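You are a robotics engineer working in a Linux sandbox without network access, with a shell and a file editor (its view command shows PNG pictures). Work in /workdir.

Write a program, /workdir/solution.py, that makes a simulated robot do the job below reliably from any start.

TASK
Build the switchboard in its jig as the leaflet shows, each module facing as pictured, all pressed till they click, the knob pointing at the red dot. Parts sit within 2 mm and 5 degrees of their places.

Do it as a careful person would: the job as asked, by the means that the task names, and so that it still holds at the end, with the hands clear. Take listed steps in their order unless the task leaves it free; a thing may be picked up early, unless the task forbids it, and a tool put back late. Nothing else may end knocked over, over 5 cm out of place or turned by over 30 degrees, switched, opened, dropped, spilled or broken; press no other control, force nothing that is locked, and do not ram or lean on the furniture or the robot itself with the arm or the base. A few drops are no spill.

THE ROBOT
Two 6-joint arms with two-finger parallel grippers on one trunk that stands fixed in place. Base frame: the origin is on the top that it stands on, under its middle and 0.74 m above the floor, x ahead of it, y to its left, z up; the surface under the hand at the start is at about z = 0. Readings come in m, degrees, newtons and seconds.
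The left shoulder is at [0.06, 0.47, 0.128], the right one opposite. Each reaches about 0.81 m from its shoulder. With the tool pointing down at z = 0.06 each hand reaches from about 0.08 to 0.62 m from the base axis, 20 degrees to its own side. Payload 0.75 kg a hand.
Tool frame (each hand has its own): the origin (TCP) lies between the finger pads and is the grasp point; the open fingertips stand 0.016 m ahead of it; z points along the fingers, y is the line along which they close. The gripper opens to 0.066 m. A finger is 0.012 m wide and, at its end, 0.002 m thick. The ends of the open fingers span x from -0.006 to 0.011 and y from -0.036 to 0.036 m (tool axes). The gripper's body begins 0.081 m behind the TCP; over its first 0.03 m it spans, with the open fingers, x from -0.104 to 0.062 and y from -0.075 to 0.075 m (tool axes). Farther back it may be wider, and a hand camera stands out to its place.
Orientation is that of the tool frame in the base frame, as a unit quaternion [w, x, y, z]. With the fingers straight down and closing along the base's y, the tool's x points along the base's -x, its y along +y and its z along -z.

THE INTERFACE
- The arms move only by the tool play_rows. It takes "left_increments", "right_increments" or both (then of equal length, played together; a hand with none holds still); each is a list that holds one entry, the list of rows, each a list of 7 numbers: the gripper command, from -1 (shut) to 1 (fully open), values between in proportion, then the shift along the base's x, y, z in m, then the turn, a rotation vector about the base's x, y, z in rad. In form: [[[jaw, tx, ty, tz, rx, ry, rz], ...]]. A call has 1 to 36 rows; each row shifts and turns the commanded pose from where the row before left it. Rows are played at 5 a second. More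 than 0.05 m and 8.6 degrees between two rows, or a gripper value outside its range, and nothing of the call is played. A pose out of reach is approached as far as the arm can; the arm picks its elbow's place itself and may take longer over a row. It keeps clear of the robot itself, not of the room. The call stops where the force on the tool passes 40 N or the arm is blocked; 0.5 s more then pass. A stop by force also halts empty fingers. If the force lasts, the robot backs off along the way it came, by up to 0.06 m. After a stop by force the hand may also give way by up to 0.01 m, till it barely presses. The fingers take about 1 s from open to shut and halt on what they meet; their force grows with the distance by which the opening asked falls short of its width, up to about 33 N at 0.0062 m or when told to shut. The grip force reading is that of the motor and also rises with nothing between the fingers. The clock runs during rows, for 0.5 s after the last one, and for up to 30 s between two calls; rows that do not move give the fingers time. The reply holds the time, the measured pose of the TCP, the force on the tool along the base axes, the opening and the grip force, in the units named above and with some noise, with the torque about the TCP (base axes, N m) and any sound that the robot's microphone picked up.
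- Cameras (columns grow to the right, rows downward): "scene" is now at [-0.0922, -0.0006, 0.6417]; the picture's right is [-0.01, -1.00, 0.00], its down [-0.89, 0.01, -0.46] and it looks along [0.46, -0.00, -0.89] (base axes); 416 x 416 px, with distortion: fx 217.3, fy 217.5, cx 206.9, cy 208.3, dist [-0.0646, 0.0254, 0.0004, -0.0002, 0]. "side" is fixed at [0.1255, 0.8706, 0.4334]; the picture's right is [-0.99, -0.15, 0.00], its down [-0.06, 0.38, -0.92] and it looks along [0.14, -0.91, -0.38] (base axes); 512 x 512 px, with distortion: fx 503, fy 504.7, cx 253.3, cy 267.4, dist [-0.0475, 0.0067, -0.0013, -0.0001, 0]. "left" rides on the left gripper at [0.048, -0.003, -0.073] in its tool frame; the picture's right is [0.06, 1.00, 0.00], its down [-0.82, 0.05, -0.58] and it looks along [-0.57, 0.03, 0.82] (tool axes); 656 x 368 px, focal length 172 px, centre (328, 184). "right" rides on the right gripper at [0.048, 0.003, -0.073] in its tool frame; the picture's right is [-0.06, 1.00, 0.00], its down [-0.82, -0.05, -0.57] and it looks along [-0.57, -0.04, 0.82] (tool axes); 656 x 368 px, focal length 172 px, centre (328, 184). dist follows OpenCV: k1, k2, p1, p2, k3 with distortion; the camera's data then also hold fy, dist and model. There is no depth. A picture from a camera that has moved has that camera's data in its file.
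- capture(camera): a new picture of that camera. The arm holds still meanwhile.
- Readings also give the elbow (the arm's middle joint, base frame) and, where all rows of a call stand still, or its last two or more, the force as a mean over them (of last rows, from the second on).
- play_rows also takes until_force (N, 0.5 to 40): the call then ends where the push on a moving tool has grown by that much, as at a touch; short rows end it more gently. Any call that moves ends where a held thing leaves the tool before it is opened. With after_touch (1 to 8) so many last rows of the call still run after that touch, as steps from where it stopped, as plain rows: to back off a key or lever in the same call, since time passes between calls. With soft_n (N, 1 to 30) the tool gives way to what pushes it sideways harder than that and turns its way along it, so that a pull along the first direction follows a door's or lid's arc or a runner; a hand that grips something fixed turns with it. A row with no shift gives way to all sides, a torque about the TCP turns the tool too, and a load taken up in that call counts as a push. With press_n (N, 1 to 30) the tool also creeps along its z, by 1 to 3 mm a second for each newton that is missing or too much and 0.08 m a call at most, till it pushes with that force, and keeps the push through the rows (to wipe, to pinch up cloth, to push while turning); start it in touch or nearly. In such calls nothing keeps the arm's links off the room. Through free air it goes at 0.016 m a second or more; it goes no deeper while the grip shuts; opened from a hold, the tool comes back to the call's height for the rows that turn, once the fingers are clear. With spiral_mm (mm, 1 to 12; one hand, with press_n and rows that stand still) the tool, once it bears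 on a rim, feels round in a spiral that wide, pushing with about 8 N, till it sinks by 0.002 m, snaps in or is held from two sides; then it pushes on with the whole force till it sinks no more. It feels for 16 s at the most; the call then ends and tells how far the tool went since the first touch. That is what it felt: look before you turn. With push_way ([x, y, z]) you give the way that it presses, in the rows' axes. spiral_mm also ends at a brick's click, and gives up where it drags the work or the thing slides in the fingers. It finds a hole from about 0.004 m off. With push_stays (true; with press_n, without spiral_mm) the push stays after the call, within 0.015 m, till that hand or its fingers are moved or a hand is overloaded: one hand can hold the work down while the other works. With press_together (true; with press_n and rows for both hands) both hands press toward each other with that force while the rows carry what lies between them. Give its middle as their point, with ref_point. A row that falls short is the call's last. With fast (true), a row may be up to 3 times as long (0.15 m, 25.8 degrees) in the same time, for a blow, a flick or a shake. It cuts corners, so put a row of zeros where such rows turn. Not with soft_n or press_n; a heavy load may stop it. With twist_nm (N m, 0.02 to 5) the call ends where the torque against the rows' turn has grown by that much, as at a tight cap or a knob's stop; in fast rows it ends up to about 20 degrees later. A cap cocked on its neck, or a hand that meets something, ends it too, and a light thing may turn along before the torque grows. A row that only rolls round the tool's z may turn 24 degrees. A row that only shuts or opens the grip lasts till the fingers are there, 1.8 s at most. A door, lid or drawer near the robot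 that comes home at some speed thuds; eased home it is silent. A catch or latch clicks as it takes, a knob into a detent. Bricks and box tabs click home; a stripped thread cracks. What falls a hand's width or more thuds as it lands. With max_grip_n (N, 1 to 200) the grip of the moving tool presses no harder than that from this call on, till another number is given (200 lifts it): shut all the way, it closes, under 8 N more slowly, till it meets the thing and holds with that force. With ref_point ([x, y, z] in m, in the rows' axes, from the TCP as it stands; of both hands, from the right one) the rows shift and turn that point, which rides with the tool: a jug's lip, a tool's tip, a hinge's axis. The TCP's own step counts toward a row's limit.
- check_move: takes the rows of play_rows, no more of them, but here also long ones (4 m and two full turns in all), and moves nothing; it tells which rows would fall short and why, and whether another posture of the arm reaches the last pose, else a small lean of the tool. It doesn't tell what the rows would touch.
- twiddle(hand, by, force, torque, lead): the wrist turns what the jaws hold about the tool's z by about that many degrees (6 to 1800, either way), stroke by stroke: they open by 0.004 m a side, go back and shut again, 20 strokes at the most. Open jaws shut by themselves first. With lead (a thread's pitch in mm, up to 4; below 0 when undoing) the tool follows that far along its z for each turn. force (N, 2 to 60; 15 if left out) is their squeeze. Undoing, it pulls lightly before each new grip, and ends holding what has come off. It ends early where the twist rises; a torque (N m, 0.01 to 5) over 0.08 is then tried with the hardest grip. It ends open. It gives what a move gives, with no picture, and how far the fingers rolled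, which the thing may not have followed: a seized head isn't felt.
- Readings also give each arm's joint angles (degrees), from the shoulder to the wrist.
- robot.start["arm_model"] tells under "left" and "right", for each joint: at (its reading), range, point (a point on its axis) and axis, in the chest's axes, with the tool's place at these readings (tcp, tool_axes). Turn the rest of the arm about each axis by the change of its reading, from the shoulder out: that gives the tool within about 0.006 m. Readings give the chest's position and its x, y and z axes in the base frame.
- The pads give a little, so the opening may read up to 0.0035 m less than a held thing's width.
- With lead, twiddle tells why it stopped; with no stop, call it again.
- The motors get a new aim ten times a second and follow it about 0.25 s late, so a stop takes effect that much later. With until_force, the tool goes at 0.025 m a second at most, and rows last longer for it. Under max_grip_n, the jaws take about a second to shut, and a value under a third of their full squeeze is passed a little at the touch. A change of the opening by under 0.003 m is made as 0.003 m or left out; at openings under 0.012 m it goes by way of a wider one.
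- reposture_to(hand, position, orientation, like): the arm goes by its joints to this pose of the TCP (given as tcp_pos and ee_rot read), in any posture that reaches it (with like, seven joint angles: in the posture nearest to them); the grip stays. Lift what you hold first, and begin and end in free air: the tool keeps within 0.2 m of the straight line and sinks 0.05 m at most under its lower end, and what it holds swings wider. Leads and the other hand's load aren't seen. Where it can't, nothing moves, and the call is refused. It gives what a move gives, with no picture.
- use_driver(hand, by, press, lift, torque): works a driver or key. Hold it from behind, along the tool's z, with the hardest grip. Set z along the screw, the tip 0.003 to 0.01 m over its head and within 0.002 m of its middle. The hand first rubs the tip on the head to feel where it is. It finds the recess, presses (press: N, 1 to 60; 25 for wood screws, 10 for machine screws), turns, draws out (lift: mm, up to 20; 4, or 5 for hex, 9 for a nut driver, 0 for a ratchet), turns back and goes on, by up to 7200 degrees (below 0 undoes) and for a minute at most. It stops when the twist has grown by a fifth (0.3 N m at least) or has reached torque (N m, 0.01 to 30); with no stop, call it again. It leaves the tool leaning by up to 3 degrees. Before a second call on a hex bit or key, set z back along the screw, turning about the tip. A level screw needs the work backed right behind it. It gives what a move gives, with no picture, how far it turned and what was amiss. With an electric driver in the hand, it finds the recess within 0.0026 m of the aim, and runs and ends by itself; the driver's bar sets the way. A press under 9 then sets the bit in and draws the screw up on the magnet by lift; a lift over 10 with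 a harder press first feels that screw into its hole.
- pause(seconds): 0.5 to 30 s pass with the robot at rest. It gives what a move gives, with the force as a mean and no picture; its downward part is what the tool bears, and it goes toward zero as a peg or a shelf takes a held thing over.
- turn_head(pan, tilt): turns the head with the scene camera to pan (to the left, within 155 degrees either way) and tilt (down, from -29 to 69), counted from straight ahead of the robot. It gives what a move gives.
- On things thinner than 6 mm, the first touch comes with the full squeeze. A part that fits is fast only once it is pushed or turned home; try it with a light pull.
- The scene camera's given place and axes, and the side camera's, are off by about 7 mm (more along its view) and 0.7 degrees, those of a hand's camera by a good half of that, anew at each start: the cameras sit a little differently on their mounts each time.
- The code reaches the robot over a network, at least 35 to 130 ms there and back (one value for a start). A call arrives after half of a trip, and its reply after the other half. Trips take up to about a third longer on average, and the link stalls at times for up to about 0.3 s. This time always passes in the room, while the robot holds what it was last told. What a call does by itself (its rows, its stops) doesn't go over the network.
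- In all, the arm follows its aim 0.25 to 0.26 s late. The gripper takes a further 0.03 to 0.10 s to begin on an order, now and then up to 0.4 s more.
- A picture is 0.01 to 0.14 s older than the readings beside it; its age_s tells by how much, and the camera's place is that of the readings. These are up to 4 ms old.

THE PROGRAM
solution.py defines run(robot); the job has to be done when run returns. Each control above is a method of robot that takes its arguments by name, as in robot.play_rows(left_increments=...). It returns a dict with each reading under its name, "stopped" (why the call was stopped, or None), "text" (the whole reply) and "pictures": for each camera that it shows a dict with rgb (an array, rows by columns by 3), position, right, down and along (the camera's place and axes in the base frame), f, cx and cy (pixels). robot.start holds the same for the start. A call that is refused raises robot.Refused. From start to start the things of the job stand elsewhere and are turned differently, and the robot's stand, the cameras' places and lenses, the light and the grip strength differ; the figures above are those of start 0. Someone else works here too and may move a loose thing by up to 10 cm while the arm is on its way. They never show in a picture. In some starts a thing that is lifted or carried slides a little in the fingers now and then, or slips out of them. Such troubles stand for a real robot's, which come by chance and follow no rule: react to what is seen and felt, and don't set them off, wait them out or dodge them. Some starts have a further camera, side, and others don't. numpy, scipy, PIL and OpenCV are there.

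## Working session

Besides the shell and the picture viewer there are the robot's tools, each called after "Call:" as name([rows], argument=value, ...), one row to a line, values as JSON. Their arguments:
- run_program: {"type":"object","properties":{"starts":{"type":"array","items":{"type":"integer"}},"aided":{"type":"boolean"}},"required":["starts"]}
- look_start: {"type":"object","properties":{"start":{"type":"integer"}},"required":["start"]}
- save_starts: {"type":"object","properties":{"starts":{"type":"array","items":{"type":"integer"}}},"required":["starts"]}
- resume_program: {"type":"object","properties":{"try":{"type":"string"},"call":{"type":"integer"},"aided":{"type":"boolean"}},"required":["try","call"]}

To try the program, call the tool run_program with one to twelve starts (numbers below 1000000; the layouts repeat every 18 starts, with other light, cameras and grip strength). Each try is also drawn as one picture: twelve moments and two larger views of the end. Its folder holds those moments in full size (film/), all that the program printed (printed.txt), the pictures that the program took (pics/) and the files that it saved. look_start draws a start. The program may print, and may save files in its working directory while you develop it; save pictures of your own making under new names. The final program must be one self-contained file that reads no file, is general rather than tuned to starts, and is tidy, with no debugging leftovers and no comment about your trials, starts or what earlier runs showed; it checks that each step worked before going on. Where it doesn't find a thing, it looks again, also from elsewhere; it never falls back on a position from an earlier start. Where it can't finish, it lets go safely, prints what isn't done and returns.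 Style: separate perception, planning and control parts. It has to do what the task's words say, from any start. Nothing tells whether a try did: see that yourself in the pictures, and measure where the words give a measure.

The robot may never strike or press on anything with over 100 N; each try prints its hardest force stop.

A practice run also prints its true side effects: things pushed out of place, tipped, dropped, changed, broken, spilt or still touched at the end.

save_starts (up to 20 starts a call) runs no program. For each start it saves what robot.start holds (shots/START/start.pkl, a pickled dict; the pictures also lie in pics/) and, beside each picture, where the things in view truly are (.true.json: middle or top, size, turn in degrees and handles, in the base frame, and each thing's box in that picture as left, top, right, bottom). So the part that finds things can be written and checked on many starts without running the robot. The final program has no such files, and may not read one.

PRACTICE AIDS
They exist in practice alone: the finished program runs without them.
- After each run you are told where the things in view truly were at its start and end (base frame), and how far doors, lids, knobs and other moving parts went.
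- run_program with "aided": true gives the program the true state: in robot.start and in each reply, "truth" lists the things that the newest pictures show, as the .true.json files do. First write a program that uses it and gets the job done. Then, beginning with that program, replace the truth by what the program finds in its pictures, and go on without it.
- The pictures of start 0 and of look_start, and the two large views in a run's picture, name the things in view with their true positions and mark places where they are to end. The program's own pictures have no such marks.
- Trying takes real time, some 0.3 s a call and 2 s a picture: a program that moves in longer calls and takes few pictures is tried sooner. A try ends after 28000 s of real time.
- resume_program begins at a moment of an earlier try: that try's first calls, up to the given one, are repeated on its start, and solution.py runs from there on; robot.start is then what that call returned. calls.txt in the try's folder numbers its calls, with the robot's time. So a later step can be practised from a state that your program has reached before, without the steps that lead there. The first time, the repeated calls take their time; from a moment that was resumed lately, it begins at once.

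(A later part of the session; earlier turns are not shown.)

View /workdir/tmp/m0.png

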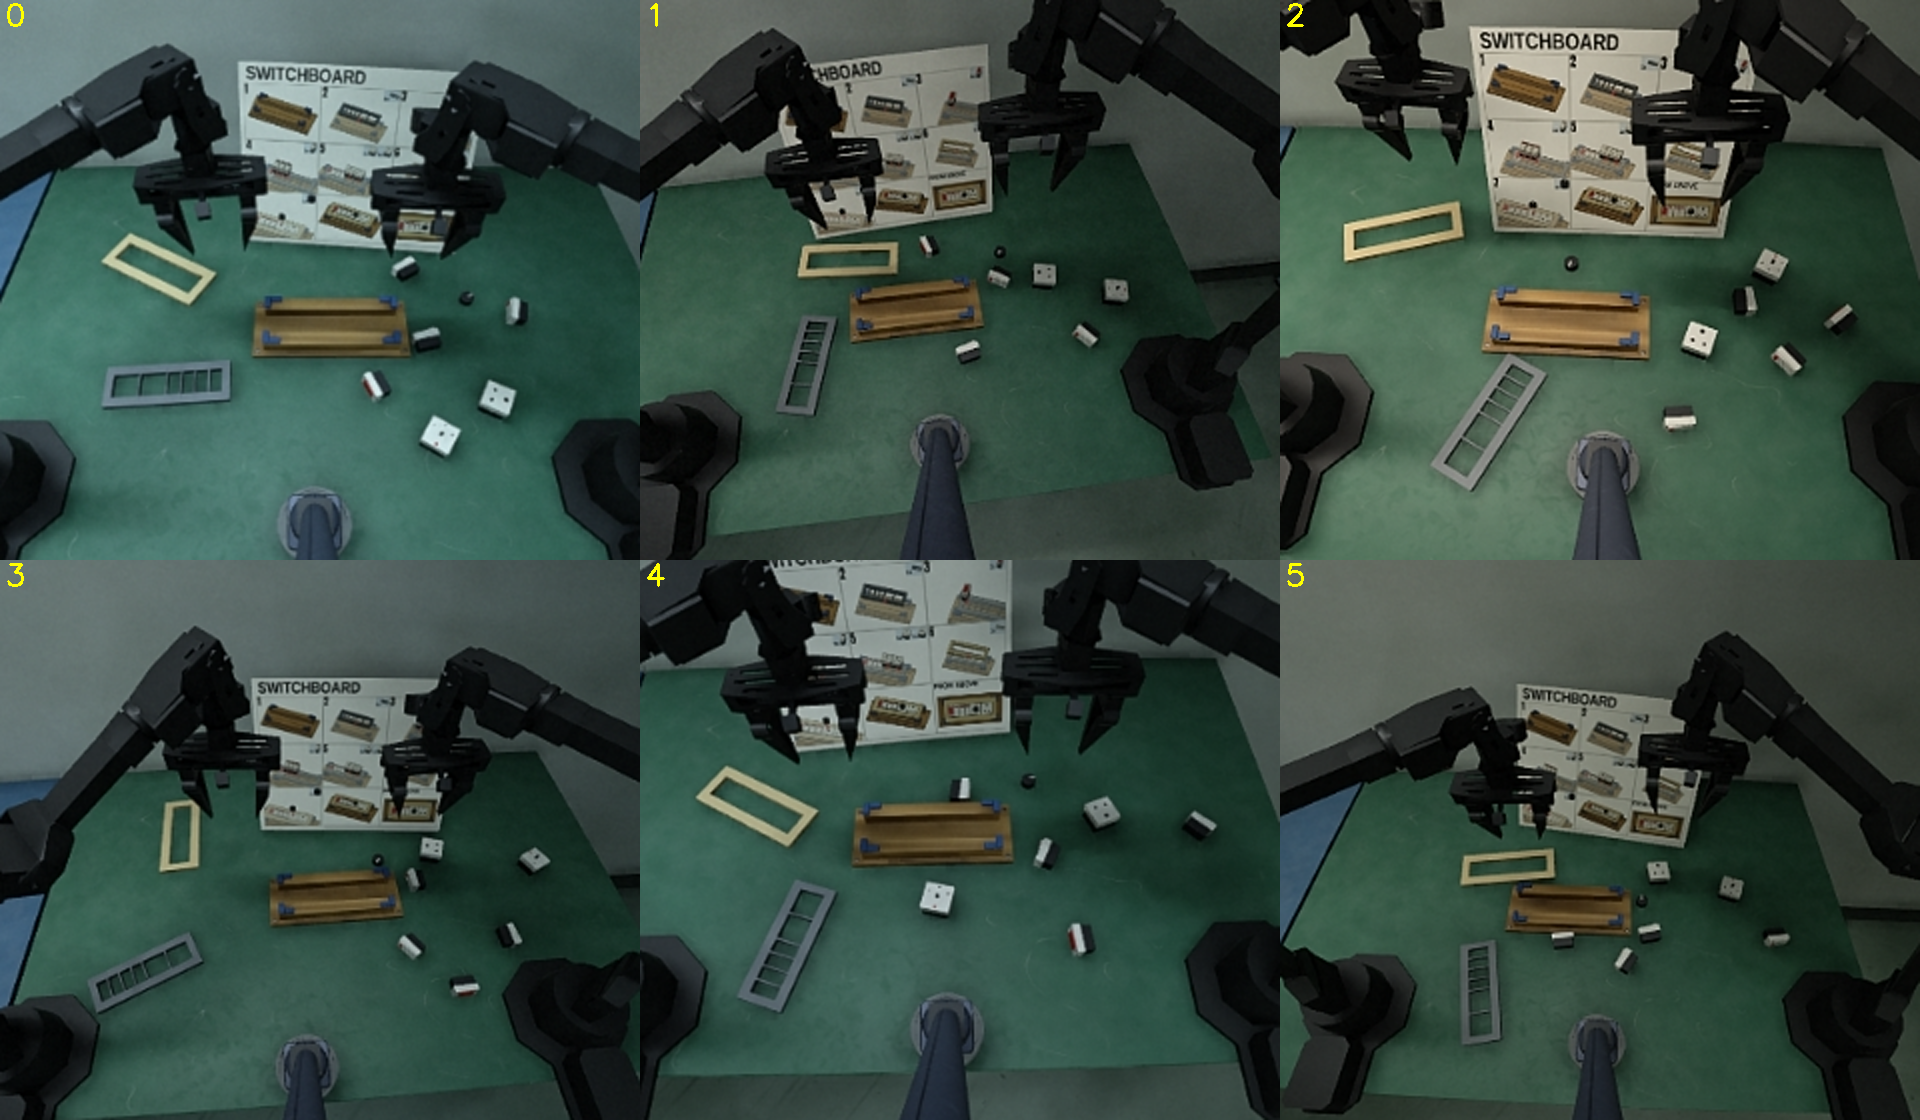

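View /workdir/tmp/m1.png

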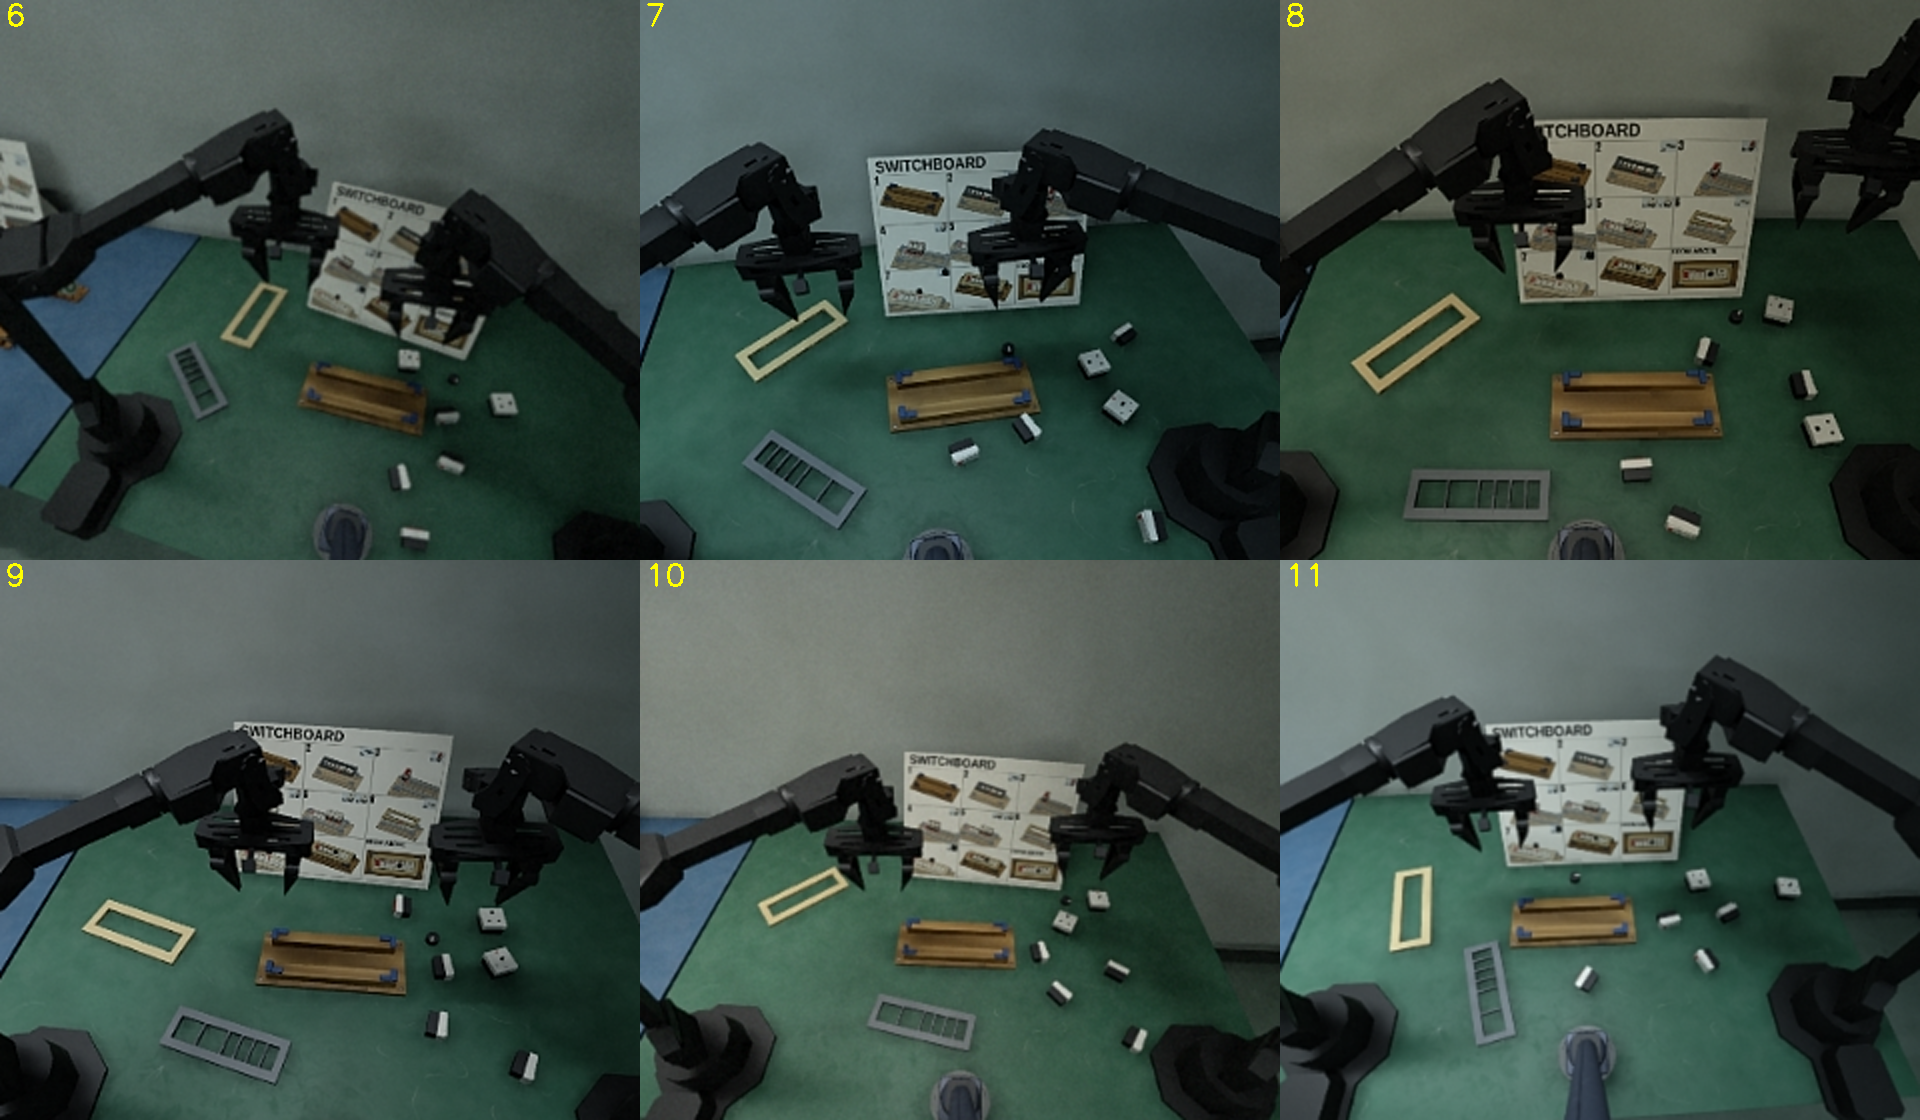

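View /workdir/tmp/m2.png

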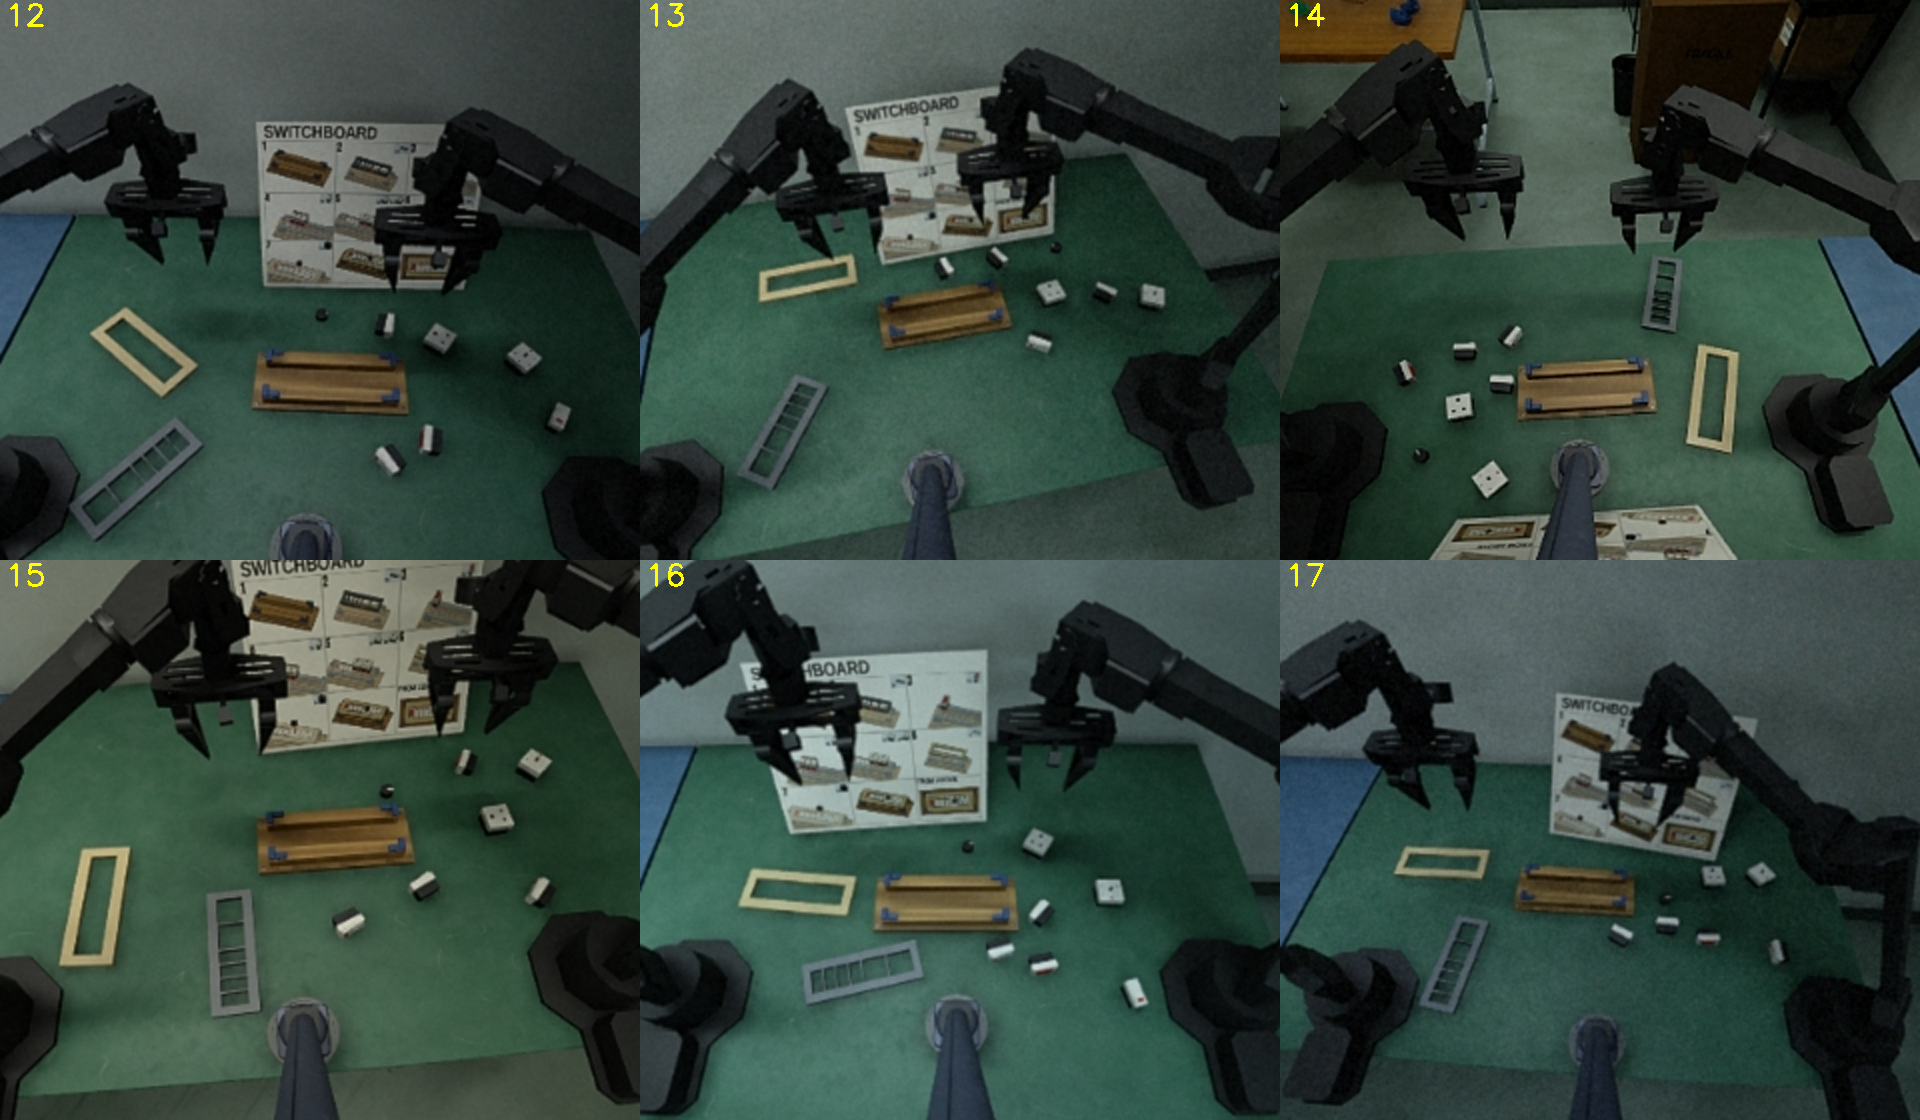

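```bash
cd /workdir; cat > tmp/lib0.py <<'E'
import numpy as np, cv2, json, pickle
from scipy.spatial.transform import Rotation as Rot
def q2R(q): return Rot.from_quat([q[1],q[2],q[3],q[0]]).as_matrix()
def R2q(R):
    q=Rot.from_matrix(R).as_quat(); return [float(q[3]),float(q[0]),float(q[1]),float(q[2])]
def rz(a): return Rot.from_euler('z',a,degrees=True).as_matrix()
def ry(a): return Rot.from_euler('y',a,degrees=True).as_matrix()
def rx(a): return Rot.from_euler('x',a,degrees=True).as_matrix()
DOWN=np.diag([-1.,1,-1])
class Arm:
    def __init__(s,robot,side):
        s.r=robot; s.side=side; s.last=robot.start
        s.p=np.array(robot.start[side+'_tcp_pos']); s.R=q2R(robot.start[side+'_ee_rot']); s.jaw=1.
    def meas(s): return np.array(s.last[s.side+'_tcp_pos']), q2R(s.last[s.side+'_ee_rot'])
    def go(s,p,R=None,jaw=None,step=0.03,hold=1,**kw):
        R=s.R if R is None else R
        if jaw is not None: s.jaw=jaw
        d=np.array(p)-s.p; w=Rot.from_matrix(R@s.R.T).as_rotvec()
        n=int(max(1,np.ceil(np.linalg.norm(d)/step),np.ceil(np.degrees(np.linalg.norm(w))/8)))
        rows=[[s.jaw,*map(float,d/n),*map(float,w/n)]]*n+[[s.jaw,0,0,0,0,0,0]]*hold
        for i in range(0,len(rows),36):
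            s.last=s.r.play_rows(**{s.side+'_increments':[rows[i:i+36]]},**kw)
        s.p=np.array(p,float); s.R=R
        pm,Rm=s.meas()
        print(s.side,'cmd',np.round(s.p,4),'err',np.round((pm-s.p)*1000,1),np.round(np.degrees(Rot.from_matrix(Rm@R.T).as_rotvec()),1),'F',s.last[s.side+'_force'],s.last['stopped'],list(s.last.get('pictures',{})))
        return s.last
E
cat tmp/lib0.py > solution.py; cat >> solution.py <<'E'
def run(robot):
    L=Arm(robot,'left'); R=Arm(robot,'right')
    print(robot.start.get('truth'))
    r=L.go([0.3,0.35,0.22]); print(r['text']); print(r.keys())
    # camera looks forward at the leaflet
    for y in (-0.2,-0.08,0.05):
        for (x,z) in ((0.50,0.10),(0.55,0.19)):
            R.go([x,y,z],ry(-20)@DOWN)
            r=robot.capture(camera='right')
    print(r['text']); print(r.keys())
    R.go([0.3,-0.35,0.22],DOWN)
    robot.capture(camera='scene')
    robot.turn_head(pan=-5,tilt=35)
    robot.capture(camera='scene')
    robot.capture(camera='side')
E
```

```text
(no output)
```

Call:
run_program(starts=[0], aided=true)

```text
start 0: the program ran to its end; ended at 18 s after 18 calls; force stops 0; side effects: none; picture: runs/002_start0/film.png
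truly, at the start (base frame, m): module grid middle [0.228, 0.243, 0.005], turned 94.0 degrees; pilot light middle [0.222, -0.102, 0.011], turned -67.0 degrees; rocker switch middle [0.31, -0.195, 0.011], turned -166.0 degrees; rocker switch middle [0.371, -0.369, 0.011], turned -105.0 degrees; rocker switch middle [0.471, -0.175, 0.011], turned -147.0 degrees; fan regulator middle [0.13, -0.191, 0.019], turned 57.0 degrees; outlet module middle [0.192, -0.292, 0.015], turned 153.0 degrees; regulator knob middle [0.404, -0.283, 0.007], turned -153.0 degrees; face plate middle [0.48, 0.301, 0.005], turned -120.0 degrees; switchboard leaflet middle [0.633, -0.078, 0.133], turned -95.0 degrees
truly, at the end (base frame, m): module grid middle [0.228, 0.243, 0.005], turned 94.0 degrees; pilot light middle [0.222, -0.102, 0.011], turned -67.0 degrees; rocker switch middle [0.31, -0.195, 0.011], turned -166.0 degrees; rocker switch middle [0.371, -0.369, 0.011], turned -105.0 degrees; rocker switch middle [0.471, -0.175, 0.011], turned -147.0 degrees; fan regulator middle [0.13, -0.191, 0.019], turned 57.0 degrees; outlet module middle [0.192, -0.292, 0.015], turned 153.0 degrees; regulator knob middle [0.404, -0.283, 0.007], turned -153.0 degrees; face plate middle [0.48, 0.301, 0.005], turned -120.0 degrees
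r knob', 'centre': [0.404, -0.283, 0.007], 'size': [0.025, 0.025, 0.014], 'yaw': -153.0, 'tilt': 0, 'foot_top_z': [0.0, 0.014]}, {'name': 'face plate', 'centre': [0.48, 0.301, 0.005], 'size': [0.218, 0.086, 0.009], 'yaw': -120.0, 'tilt': 0, 'foot_top_z': [0.0, 0.009]}, {'name': 'switchboard leaflet', 'centre': [0.633, -0.078, 0.133], 'size': [0.42, 0.193, 0.265], 'yaw': -95.0, 'tilt': 0, 'foot_top_z': [0.0, 0.265]}]
left cmd [0.3  0.35 0.22] err [ 0.4 -0.7  1.1] [-0.1  0.5  0. ] F [3.7, -2.4, 2.3] None []
clock: 2.4
left_tcp_pos: [0.3004, 0.3493, 0.2211]
left_ee_rot: [-0.007, 0.0, 1.0, 0.003]
left_force: [3.7, -2.4, 2.3]
left_wrist_torque: [0.08, 0.1, 0.02]
left_grip_width: 0.0659
left_gripper_force: 0.1
left_joint angles: [26.7, -16.4, 0.0, 108.6, 0.0, 88.7, 26.7]
left_elbow: [0.035, 0.4821, 0.4331]
right_tcp_pos: [0.3225, -0.1448, 0.223]
right_ee_rot: [-0.005, 0.0, 1.0, -0.004]
right_force: [-1.0, -0.3, -1.2]
right_wrist_torque: [0.05, -0.08, 0.01]
right_grip_width: 0.0659
right_gripper_force: 0.0
right_joint angles: [51.0, 12.1, 0.0, 75.3, 0.2, 93.5, 50.9]
right_elbow: [0.136, -0.3758, 0.4091]
left joints allow a turn about the tool's z of: [200.0, -140.0]
chest position: [-0.0001, -0.0, 0.1282]
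chest axes: [[1.0, 0.0, 0.0], [0.0, 1.0, 0.0], [0.0, 0.0, 1.0]]
head pan, tilt: [-0.5, 62.3]
dict_keys(['stopped', 'text', 'clock', 'left_tcp_pos', 'left_ee_rot', 'left_force', 'left_wrist_torque', 'left_grip_width', 'left_gripper_force', 'left_joint angles', 'left_elbow', 'right_tcp_pos', 'right_ee_rot', 'right_force', 'right_wrist_torque', 'right_grip_width', 'right_gripper_force', 'right_joint angles', 'right_elbow', "left joints allow a turn about the tool's z of", 'chest position', 'chest axes', 'head pan, tilt', 'truth', 'pictures'])
right cmd [ 0.5 -0.2  0.1] err [-1.  -0.3  5.4] [0.6 0.1 0.1] F [-0.1, 0.3, 2.2] None []
right cmd [ 0.55 -0.2   0.19] err [-1.2 -0.5 -1.3] [0.3 0.2 0.2] F [-7.7, -5.0, -3.4] None []
right cmd [ 0.5  -0.08  0.1 ] err [-3.2 -4.8 -2.6] [-0.1  0.5  0.1] F [-6.5, -6.0, -1.2] None []
right cmd [ 0.55 -0.08  0.19] err [-14.5  -0.2 -27.7] [0.2 0.2 0.2] F [0.4, 0.1, 1.4] None []
right cmd [0.5  0.05 0.1 ] err [  28.  -120.5   51.8] [-0.2  0.8  0.2] F [-2.0, -2.1, 0.0] None []
right cmd [0.55 0.05 0.19] err [ -22.  -120.4  -38.1] [-0.1  0.8  0.1] F [-1.3, -2.8, 0.8] None []
taken
dict_keys(['stopped', 'text', 'taken', 'truth', 'pictures'])
right cmd [ 0.3  -0.35  0.22] err [ -18.6 -120.3  -28.6] [0.8 0.  0. ] F [3.5, 0.4, 1.3] None []
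```

```bash
cd /workdir; ls -R runs/002_start0 | head -70; cat runs/002_start0/calls.txt | cut -c1-300; ls runs pics
```

```text
runs/002_start0:
calls.txt
film
film.png
pics
printed.txt
solution.py

runs/002_start0/film:
00_0s.png
01_0s.png
02_7s.png
03_7s.png
04_12s.png
05_12s.png
06_17s.png
07_17s.png
08_18s.png
09_18s.png
10_18s.png
11_18s.png

runs/002_start0/pics:
000_left.json
000_left.png
000_right.json
000_right.png
000_scene.json
000_scene.png
000_side.json
000_side.png
003_right.json
003_right.png
006_right.json
006_right.png
008_right.json
008_right.png
010_right.json
010_right.png
012_right.json
012_right.png
015_right.json
015_right.png
017_scene.json
017_scene.png
019_scene.json
019_scene.png
020_side.json
020_side.png
1 2.4 s play_rows
2 4.8 s play_rows
3 4.9 s capture
4 6.6 s play_rows
5 6.7 s capture
6 8.7 s play_rows
7 8.8 s capture
8 10.3 s play_rows
9 10.4 s capture
10 11.2 s play_rows
11 11.3 s capture
12 12.2 s play_rows
13 12.3 s capture
14 16.5 s play_rows
15 16.6 s capture
16 18.0 s turn_head
17 18.1 s capture
18 18.2 s capture
pics:

runs:
002_start0
```

View /workdir/runs/002_start0/film.png

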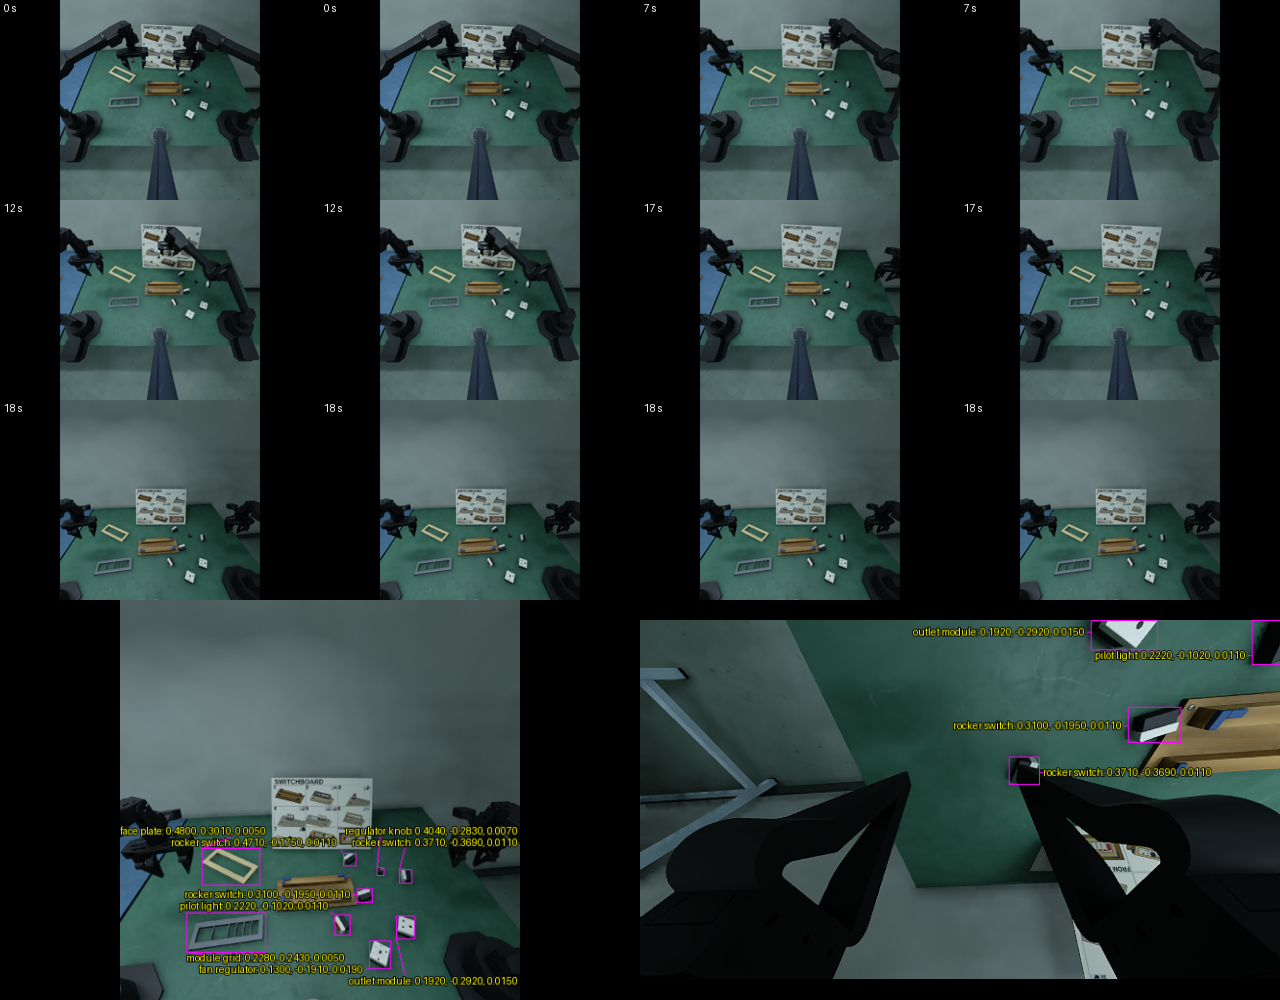

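```bash
cd /workdir; cat > tmp/mont.py <<'E'
import sys,cv2,numpy as np
# usage: mont.py out cols scale rot files...
out,cols,sc,rot=sys.argv[1],int(sys.argv[2]),float(sys.argv[3]),int(sys.argv[4])
ims=[]
for f in sys.argv[5:]:
    crop=None
    if '@' in f: f,c=f.split('@'); crop=list(map(int,c.split(',')))
    im=cv2.imread(f)
    if crop: im=im[crop[1]:crop[3],crop[0]:crop[2]]
    if rot&1: im=im[::-1,::-1]
    if rot&2: im=(255*(im/255.)**0.6).astype(np.uint8)
    im=cv2.resize(im,None,fx=sc,fy=sc,interpolation=cv2.INTER_CUBIC if sc>1 else cv2.INTER_AREA)
    cv2.putText(im,f.split('/')[-1][:-4],(3,14),0,0.5,(0,255,255),1)
    ims.append(im)
h=max(i.shape[0] for i in ims); w=max(i.shape[1] for i in ims)
ims=[cv2.copyMakeBorder(i,0,h-i.shape[0],0,w-i.shape[1],0) for i in ims]
while len(ims)%cols: ims.append(np.zeros_like(ims[0]))
cv2.imwrite(out,np.vstack([np.hstack(ims[i:i+cols]) for i in range(0,len(ims),cols)]))
E
P=runs/002_start0/pics; python3 tmp/mont.py tmp/a.png 2 1.3 1 $P/003_right.png $P/006_right.png $P/008_right.png $P/010_right.png; python3 tmp/mont.py tmp/b.png 1 7 0 $P/019_scene.png@150,180,275,275
```

```text
(no output)
```

View /workdir/tmp/a.png

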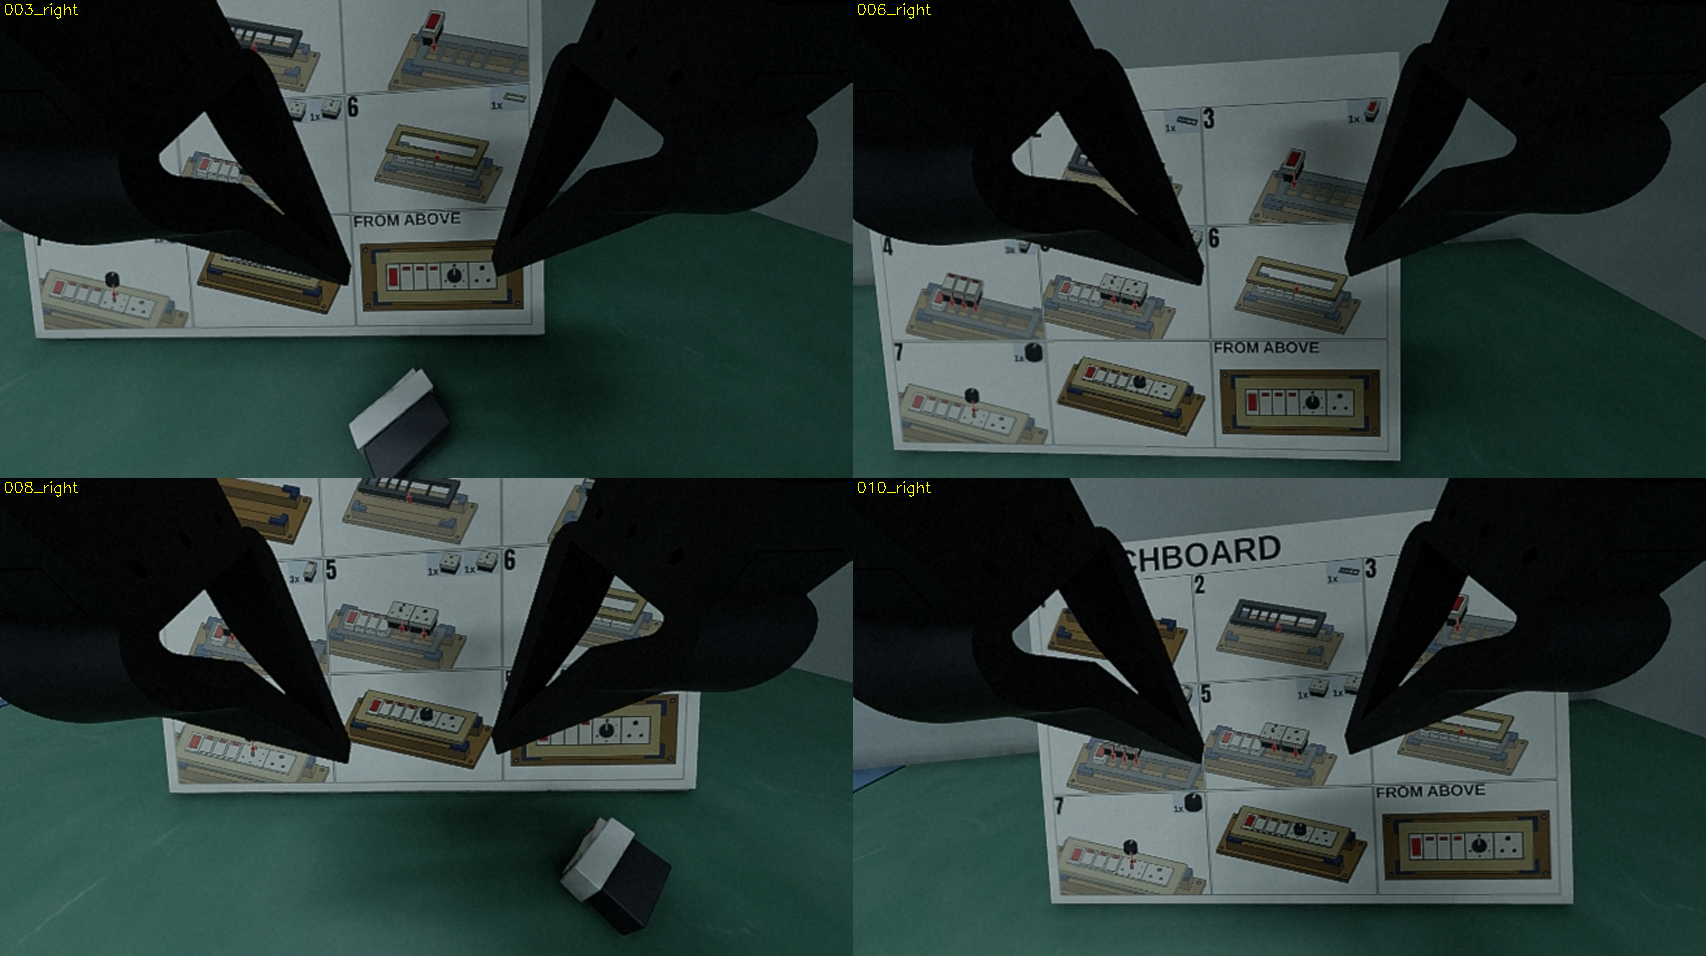

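```bash
cd /workdir; cat > tmp/lib0.py <<'E'
import numpy as np, cv2, json, pickle
from scipy.spatial.transform import Rotation as Rot
def q2R(q): return Rot.from_quat([q[1],q[2],q[3],q[0]]).as_matrix()
def R2q(R):
    q=Rot.from_matrix(R).as_quat(); return [float(q[3]),float(q[0]),float(q[1]),float(q[2])]
def rz(a): return Rot.from_euler('z',a,degrees=True).as_matrix()
def ry(a): return Rot.from_euler('y',a,degrees=True).as_matrix()
def rx(a): return Rot.from_euler('x',a,degrees=True).as_matrix()
DOWN=np.diag([-1.,1,-1])
LOG=[]
def save(): pickle.dump(LOG,open('log.pkl','wb'))
class Arm:
    def __init__(s,robot,side):
        s.r=robot; s.side=side; s.last=robot.start
        s.p=np.array(robot.start[side+'_tcp_pos']); s.R=q2R(robot.start[side+'_ee_rot']); s.jaw=1.
    def meas(s): return np.array(s.last[s.side+'_tcp_pos']), q2R(s.last[s.side+'_ee_rot'])
    def go(s,p,R=None,jaw=None,step=0.03,hold=1,quiet=False,**kw):
        R=s.R if R is None else R
        if jaw is not None: s.jaw=jaw
        d=np.array(p)-s.p; w=Rot.from_matrix(R@s.R.T).as_rotvec()
        n=int(max(1,np.ceil(np.linalg.norm(d)/step),np.ceil(np.degrees(np.linalg.norm(w))/8)))
        rows=[[s.jaw,*map(float,d/n),*map(float,w/n)]]*n+[[s.jaw,0,0,0,0,0,0]]*hold
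        for i in range(0,len(rows),36):
            s.last=s.r.play_rows(**{s.side+'_increments':[rows[i:i+36]]},**kw)
        s.p=np.array(p,float); s.R=R
        pm,Rm=s.meas()
        extra=[l for l in s.last['text'].split('\n') if not l.startswith(('left_','right_','clock','chest','head','left joints','right joints'))]
        if not quiet: print(s.side,'cmd',np.round(s.p,4),'err',np.round((pm-s.p)*1000,1),np.round(np.degrees(Rot.from_matrix(Rm@R.T).as_rotvec()),1),'F',s.last[s.side+'_force'],s.last['stopped'],extra)
        if np.linalg.norm(pm-s.p)>0.015: s.p,s.R=pm,Rm
        return s.last
    def snap(s,tag,cam=None):
        r=s.r.capture(camera=cam or s.side)
        LOG.append(dict(tag=tag,cam=cam or s.side,pic=r['pictures'][cam or s.side],state={k:v for k,v in s.last.items() if k!='pictures'},truth=r.get('truth')))
        return r
E
cat tmp/lib0.py > solution.py; cat >> solution.py <<'E'
def run(robot):
    L=Arm(robot,'left'); R=Arm(robot,'right')
    L.go([0.25,0.3,0.2]); R.go([0.25,-0.3,0.2]); L.snap('scene','scene')
    def view(A,tag,c,h,yaw,tilt=0,back=0.02):
        Rt=rz(yaw)@ry(tilt)@DOWN
        p=np.array([c[0],c[1],h])+rz(yaw)@np.array([back,0,0])
        A.go([*A.p[:2],max(A.p[2],0.09)],quiet=True,hold=0)
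        A.go([*p[:2],max(h,0.09)],Rt,quiet=True,hold=0)
        A.go(p,Rt); A.snap(tag)
    for tag,c,h,yaws in [('pilot',(0.222,-0.102),0.06,(-67+90,113)),('rocker',(0.371,-0.369),0.06,(75,-15,-105)),('knob',(0.404,-0.283),0.04,(-60,30)),
                       ('outlet',(0.192,-0.292),0.06,(63,-27)),('reg',(0.13,-0.191),0.07,(-33,57))]:
        for y in yaws: view(R,tag,c,h,y,back=0.03)
    for c,h,y in [((0.31,-0.12),0.09,0),((0.31,-0.12),0.09,90),((0.30,-0.04),0.1,45),((0.30,-0.04),0.1,0),((0.3,-0.06),0.16,0)]: view(R,'jig',c,h,y)
    R.go([0.25,-0.3,0.2],DOWN)
    for c,h,y in [((0.30,0.05),0.09,0),((0.3,0.05),0.09,-90),((0.30,0.0),0.1,0)]: view(L,'jig',c,h,y)
    for c,h,y in [((0.228,0.243),0.08,4),((0.228,0.19),0.04,4),((0.228,0.29),0.04,4),((0.228,0.22),0.05,-86)]: view(L,'grid',c,h,y,back=0.03)
    for c,h,y in [((0.48,0.301),0.08,-30),((0.445,0.24),0.04,-30),((0.445,0.24),0.05,60)]: view(L,'plate',c,h,y,back=0.03)
    L.go([*L.p[:2],0.15]); L.go([0.25,0.3,0.15],rz(-90)@DOWN); L.snap('side','side'); L.go([0.25,0.3,0.15],DOWN); L.snap('side','side')
    save()
E
```

```text
(no output)
```

Call:
run_program(starts=[0])

```text
start 0: the program ran to its end; ended at 132 s after 113 calls; force stops 0; side effects: none; picture: runs/003_start0/film.png
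truly, at the start (base frame, m): module grid middle [0.228, 0.243, 0.005], turned 94.0 degrees; pilot light middle [0.222, -0.102, 0.011], turned -67.0 degrees; rocker switch middle [0.31, -0.195, 0.011], turned -166.0 degrees; rocker switch middle [0.371, -0.369, 0.011], turned -105.0 degrees; rocker switch middle [0.471, -0.175, 0.011], turned -147.0 degrees; fan regulator middle [0.13, -0.191, 0.019], turned 57.0 degrees; outlet module middle [0.192, -0.292, 0.015], turned 153.0 degrees; regulator knob middle [0.404, -0.283, 0.007], turned -153.0 degrees; face plate middle [0.48, 0.301, 0.005], turned -120.0 degrees; switchboard leaflet middle [0.633, -0.078, 0.133], turned -95.0 degrees
truly, at the end (base frame, m): module grid middle [0.228, 0.243, 0.005], turned 94.0 degrees; pilot light middle [0.222, -0.102, 0.011], turned -67.0 degrees; rocker switch middle [0.31, -0.195, 0.011], turned -166.0 degrees; rocker switch middle [0.371, -0.369, 0.011], turned -105.0 degrees; rocker switch middle [0.471, -0.175, 0.011], turned -147.0 degrees; fan regulator middle [0.13, -0.191, 0.019], turned 57.0 degrees; outlet module middle [0.192, -0.292, 0.015], turned 153.0 degrees; regulator knob middle [0.404, -0.283, 0.007], turned -153.0 degrees; face plate middle [0.48, 0.301, 0.005], turned -120.0 degrees; switchboard leaflet middle [0.633, -0.078, 0.133], turned -95.0 degrees
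, 2.4] None []
right cmd [ 0.3632 -0.398   0.06  ] err [0.6 0.6 0. ] [-0.3  0.2  0. ] F [0.7, 0.1, 3.3] None []
right cmd [ 0.419 -0.309  0.04 ] err [ 4.9 -0.7 12.5] [ 1.7 -0.7 -0.4] F [1.8, 0.6, 2.2] None []
right cmd [ 0.43  -0.268  0.04 ] err [ 5.3 -0.4 10.9] [ 0.7  2.2 -0.3] F [0.6, 0.6, 2.0] None []
right cmd [ 0.2056 -0.2653  0.06  ] err [ 4.6 -2.7 13.4] [-0.4  2.  -0.3] F [0.8, 0.3, 3.0] None []
right cmd [ 0.2187 -0.3056  0.06  ] err [ 4.7 -0.5 13.3] [1.9 0.2 0. ] F [0.3, 0.2, 2.5] None []
right cmd [ 0.1552 -0.2073  0.07  ] err [ 6.9  0.2 15.5] [ 2.   0.1 -0.1] F [0.7, 0.6, 3.1] None []
right cmd [ 0.1463 -0.1658  0.07  ] err [-1.3 -1.  -2.2] [ 0.1  0.1 -0.2] F [0.9, 0.5, 3.1] None []
right cmd [ 0.33 -0.12  0.09] err [-1.6  2.6  8. ] [-0.2 -1.3  0.6] F [-4.7, -4.6, -0.2] None []
right cmd [ 0.31 -0.1   0.09] err [0.5 2.6 6.9] [ 1.1  1.1 -0.1] F [-2.1, -3.7, -1.2] None []
right cmd [ 0.3141 -0.0259  0.1   ] err [-0.4  2.6  5.1] [ 1.1 -0.5  0. ] F [-4.1, -7.3, -2.9] None []
right cmd [ 0.32 -0.04  0.1 ] err [-0.3  5.5 -3.1] [-1.  -0.9  0.3] F [2.5, 5.2, 0.5] None []
right cmd [ 0.32 -0.06  0.16] err [ -0.1   6.1 -11.1] [-1.8 -0.5  0.1] F [0.9, 1.8, -4.0] None []
right cmd [ 0.25 -0.3   0.2 ] err [4.1 8.9 6.5] [ 0.  -1.4  0.1] F [3.4, 4.1, 1.9] None []
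left cmd [0.32 0.05 0.09] err [-2.3  1.6  3.2] [-0.1 -0.3  0. ] F [-3.5, 5.9, -1.3] None []
left cmd [0.3  0.03 0.09] err [-1.   4.3  2.9] [-0.   1.3  0.5] F [-2.9, 6.1, -1.5] None []
left cmd [0.32 0.   0.1 ] err [-0.7  2.3  2.2] [-0.1  0.  -0.2] F [-4.1, 7.7, -0.2] None []
left cmd [0.2579 0.2451 0.08  ] err [-0.7  3.4  5.4] [-0.1  0.2 -0.3] F [3.3, -2.7, 0.7] None []
left cmd [0.2579 0.1921 0.04  ] err [-0.5  1.5  9.5] [-0.8 -0.6 -0.3] F [0.2, -0.4, 2.8] None []
left cmd [0.2579 0.2921 0.04  ] err [-0.9 -1.5 10.8] [-0.8 -0.6 -0.2] F [0.3, -0.9, 2.8] None []
left cmd [0.2301 0.1901 0.05  ] err [0.2 1.5 9.3] [-0.6  0.9  0.1] F [-0.1, -0.5, 2.7] None []
left cmd [0.506 0.286 0.08 ] err [-3.1  0.2  6.9] [-0.8  0.5 -0.5] F [0.2, -0.1, 0.6] None []
left cmd [0.471 0.225 0.04 ] err [-1.1  2.9  6.5] [-0.8  0.1  0.1] F [0.6, 0.0, 1.8] None []
left cmd [0.46  0.266 0.05 ] err [ 3.6 -3.9 25.9] [ 2.7 -1.1 -0.3] F [0.2, 0.1, 2.4] None []
left cmd [0.4636 0.2621 0.15  ] err [ -0.4   0.7 -22. ] [1.3 2.2 0.2] F [-0.1, -0.9, -3.3] None []
left cmd [0.25 0.3  0.15] err [ 4.3 -0.1 17.3] [0.7 4.  0.2] F [3.9, -2.8, 0.7] None []
left cmd [0.25 0.3  0.15] err [-2.6  1.2  0.4] [ 1.9  0.1 -0.5] F [3.8, -2.5, 1.3] None []
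```

```bash
cd /workdir; ls runs/003_start0 runs/003_start0/pics | grep -v json | tr '\n' ' '; cat > tmp/dump.py <<'E'
import pickle,sys,cv2,os
L=pickle.load(open(sys.argv[1],'rb')); os.makedirs(sys.argv[2],exist_ok=True)
for i,e in enumerate(L):
    cv2.imwrite(f"{sys.argv[2]}/{i:02d}.png",e['pic']['rgb'][:,:,::-1]); print(i,e['tag'],end='; ')
E
python3 tmp/dump.py runs/003_start0/log.pkl d3;  python3 tmp/mont.py tmp/a.png 4 1.8 3 $(for i in 01 02 03 04 05 06 07 08 09 10 11; do echo d3/$i.png@200,0,456,200; done)
```

```text
runs/003_start0: calls.txt film film.png log.pkl pics printed.txt solution.py  runs/003_start0/pics: 000_left.png 000_right.png 000_scene.png 000_side.png 003_scene.png 007_right.png 012_right.png 017_right.png 022_right.png 026_right.png 031_right.png 036_right.png 041_right.png 046_right.png 050_right.png 055_right.png 060_right.png 065_right.png 069_right.png 074_right.png 078_right.png 084_left.png 089_left.png 094_left.png 099_left.png 103_left.png 108_left.png 113_left.png 117_left.png 122_left.png 127_left.png 130_side.png 133_side.png 0 scene; 1 pilot; 2 pilot; 3 rocker; 4 rocker; 5 rocker; 6 knob; 7 knob; 8 outlet; 9 outlet; 10 reg; 11 reg; 12 jig; 13 jig; 14 jig; 15 jig; 16 jig; 17 jig; 18 jig; 19 jig; 20 grid; 21 grid; 22 grid; 23 grid; 24 plate; 25 plate; 26 plate; 27 side; 28 side; 
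```

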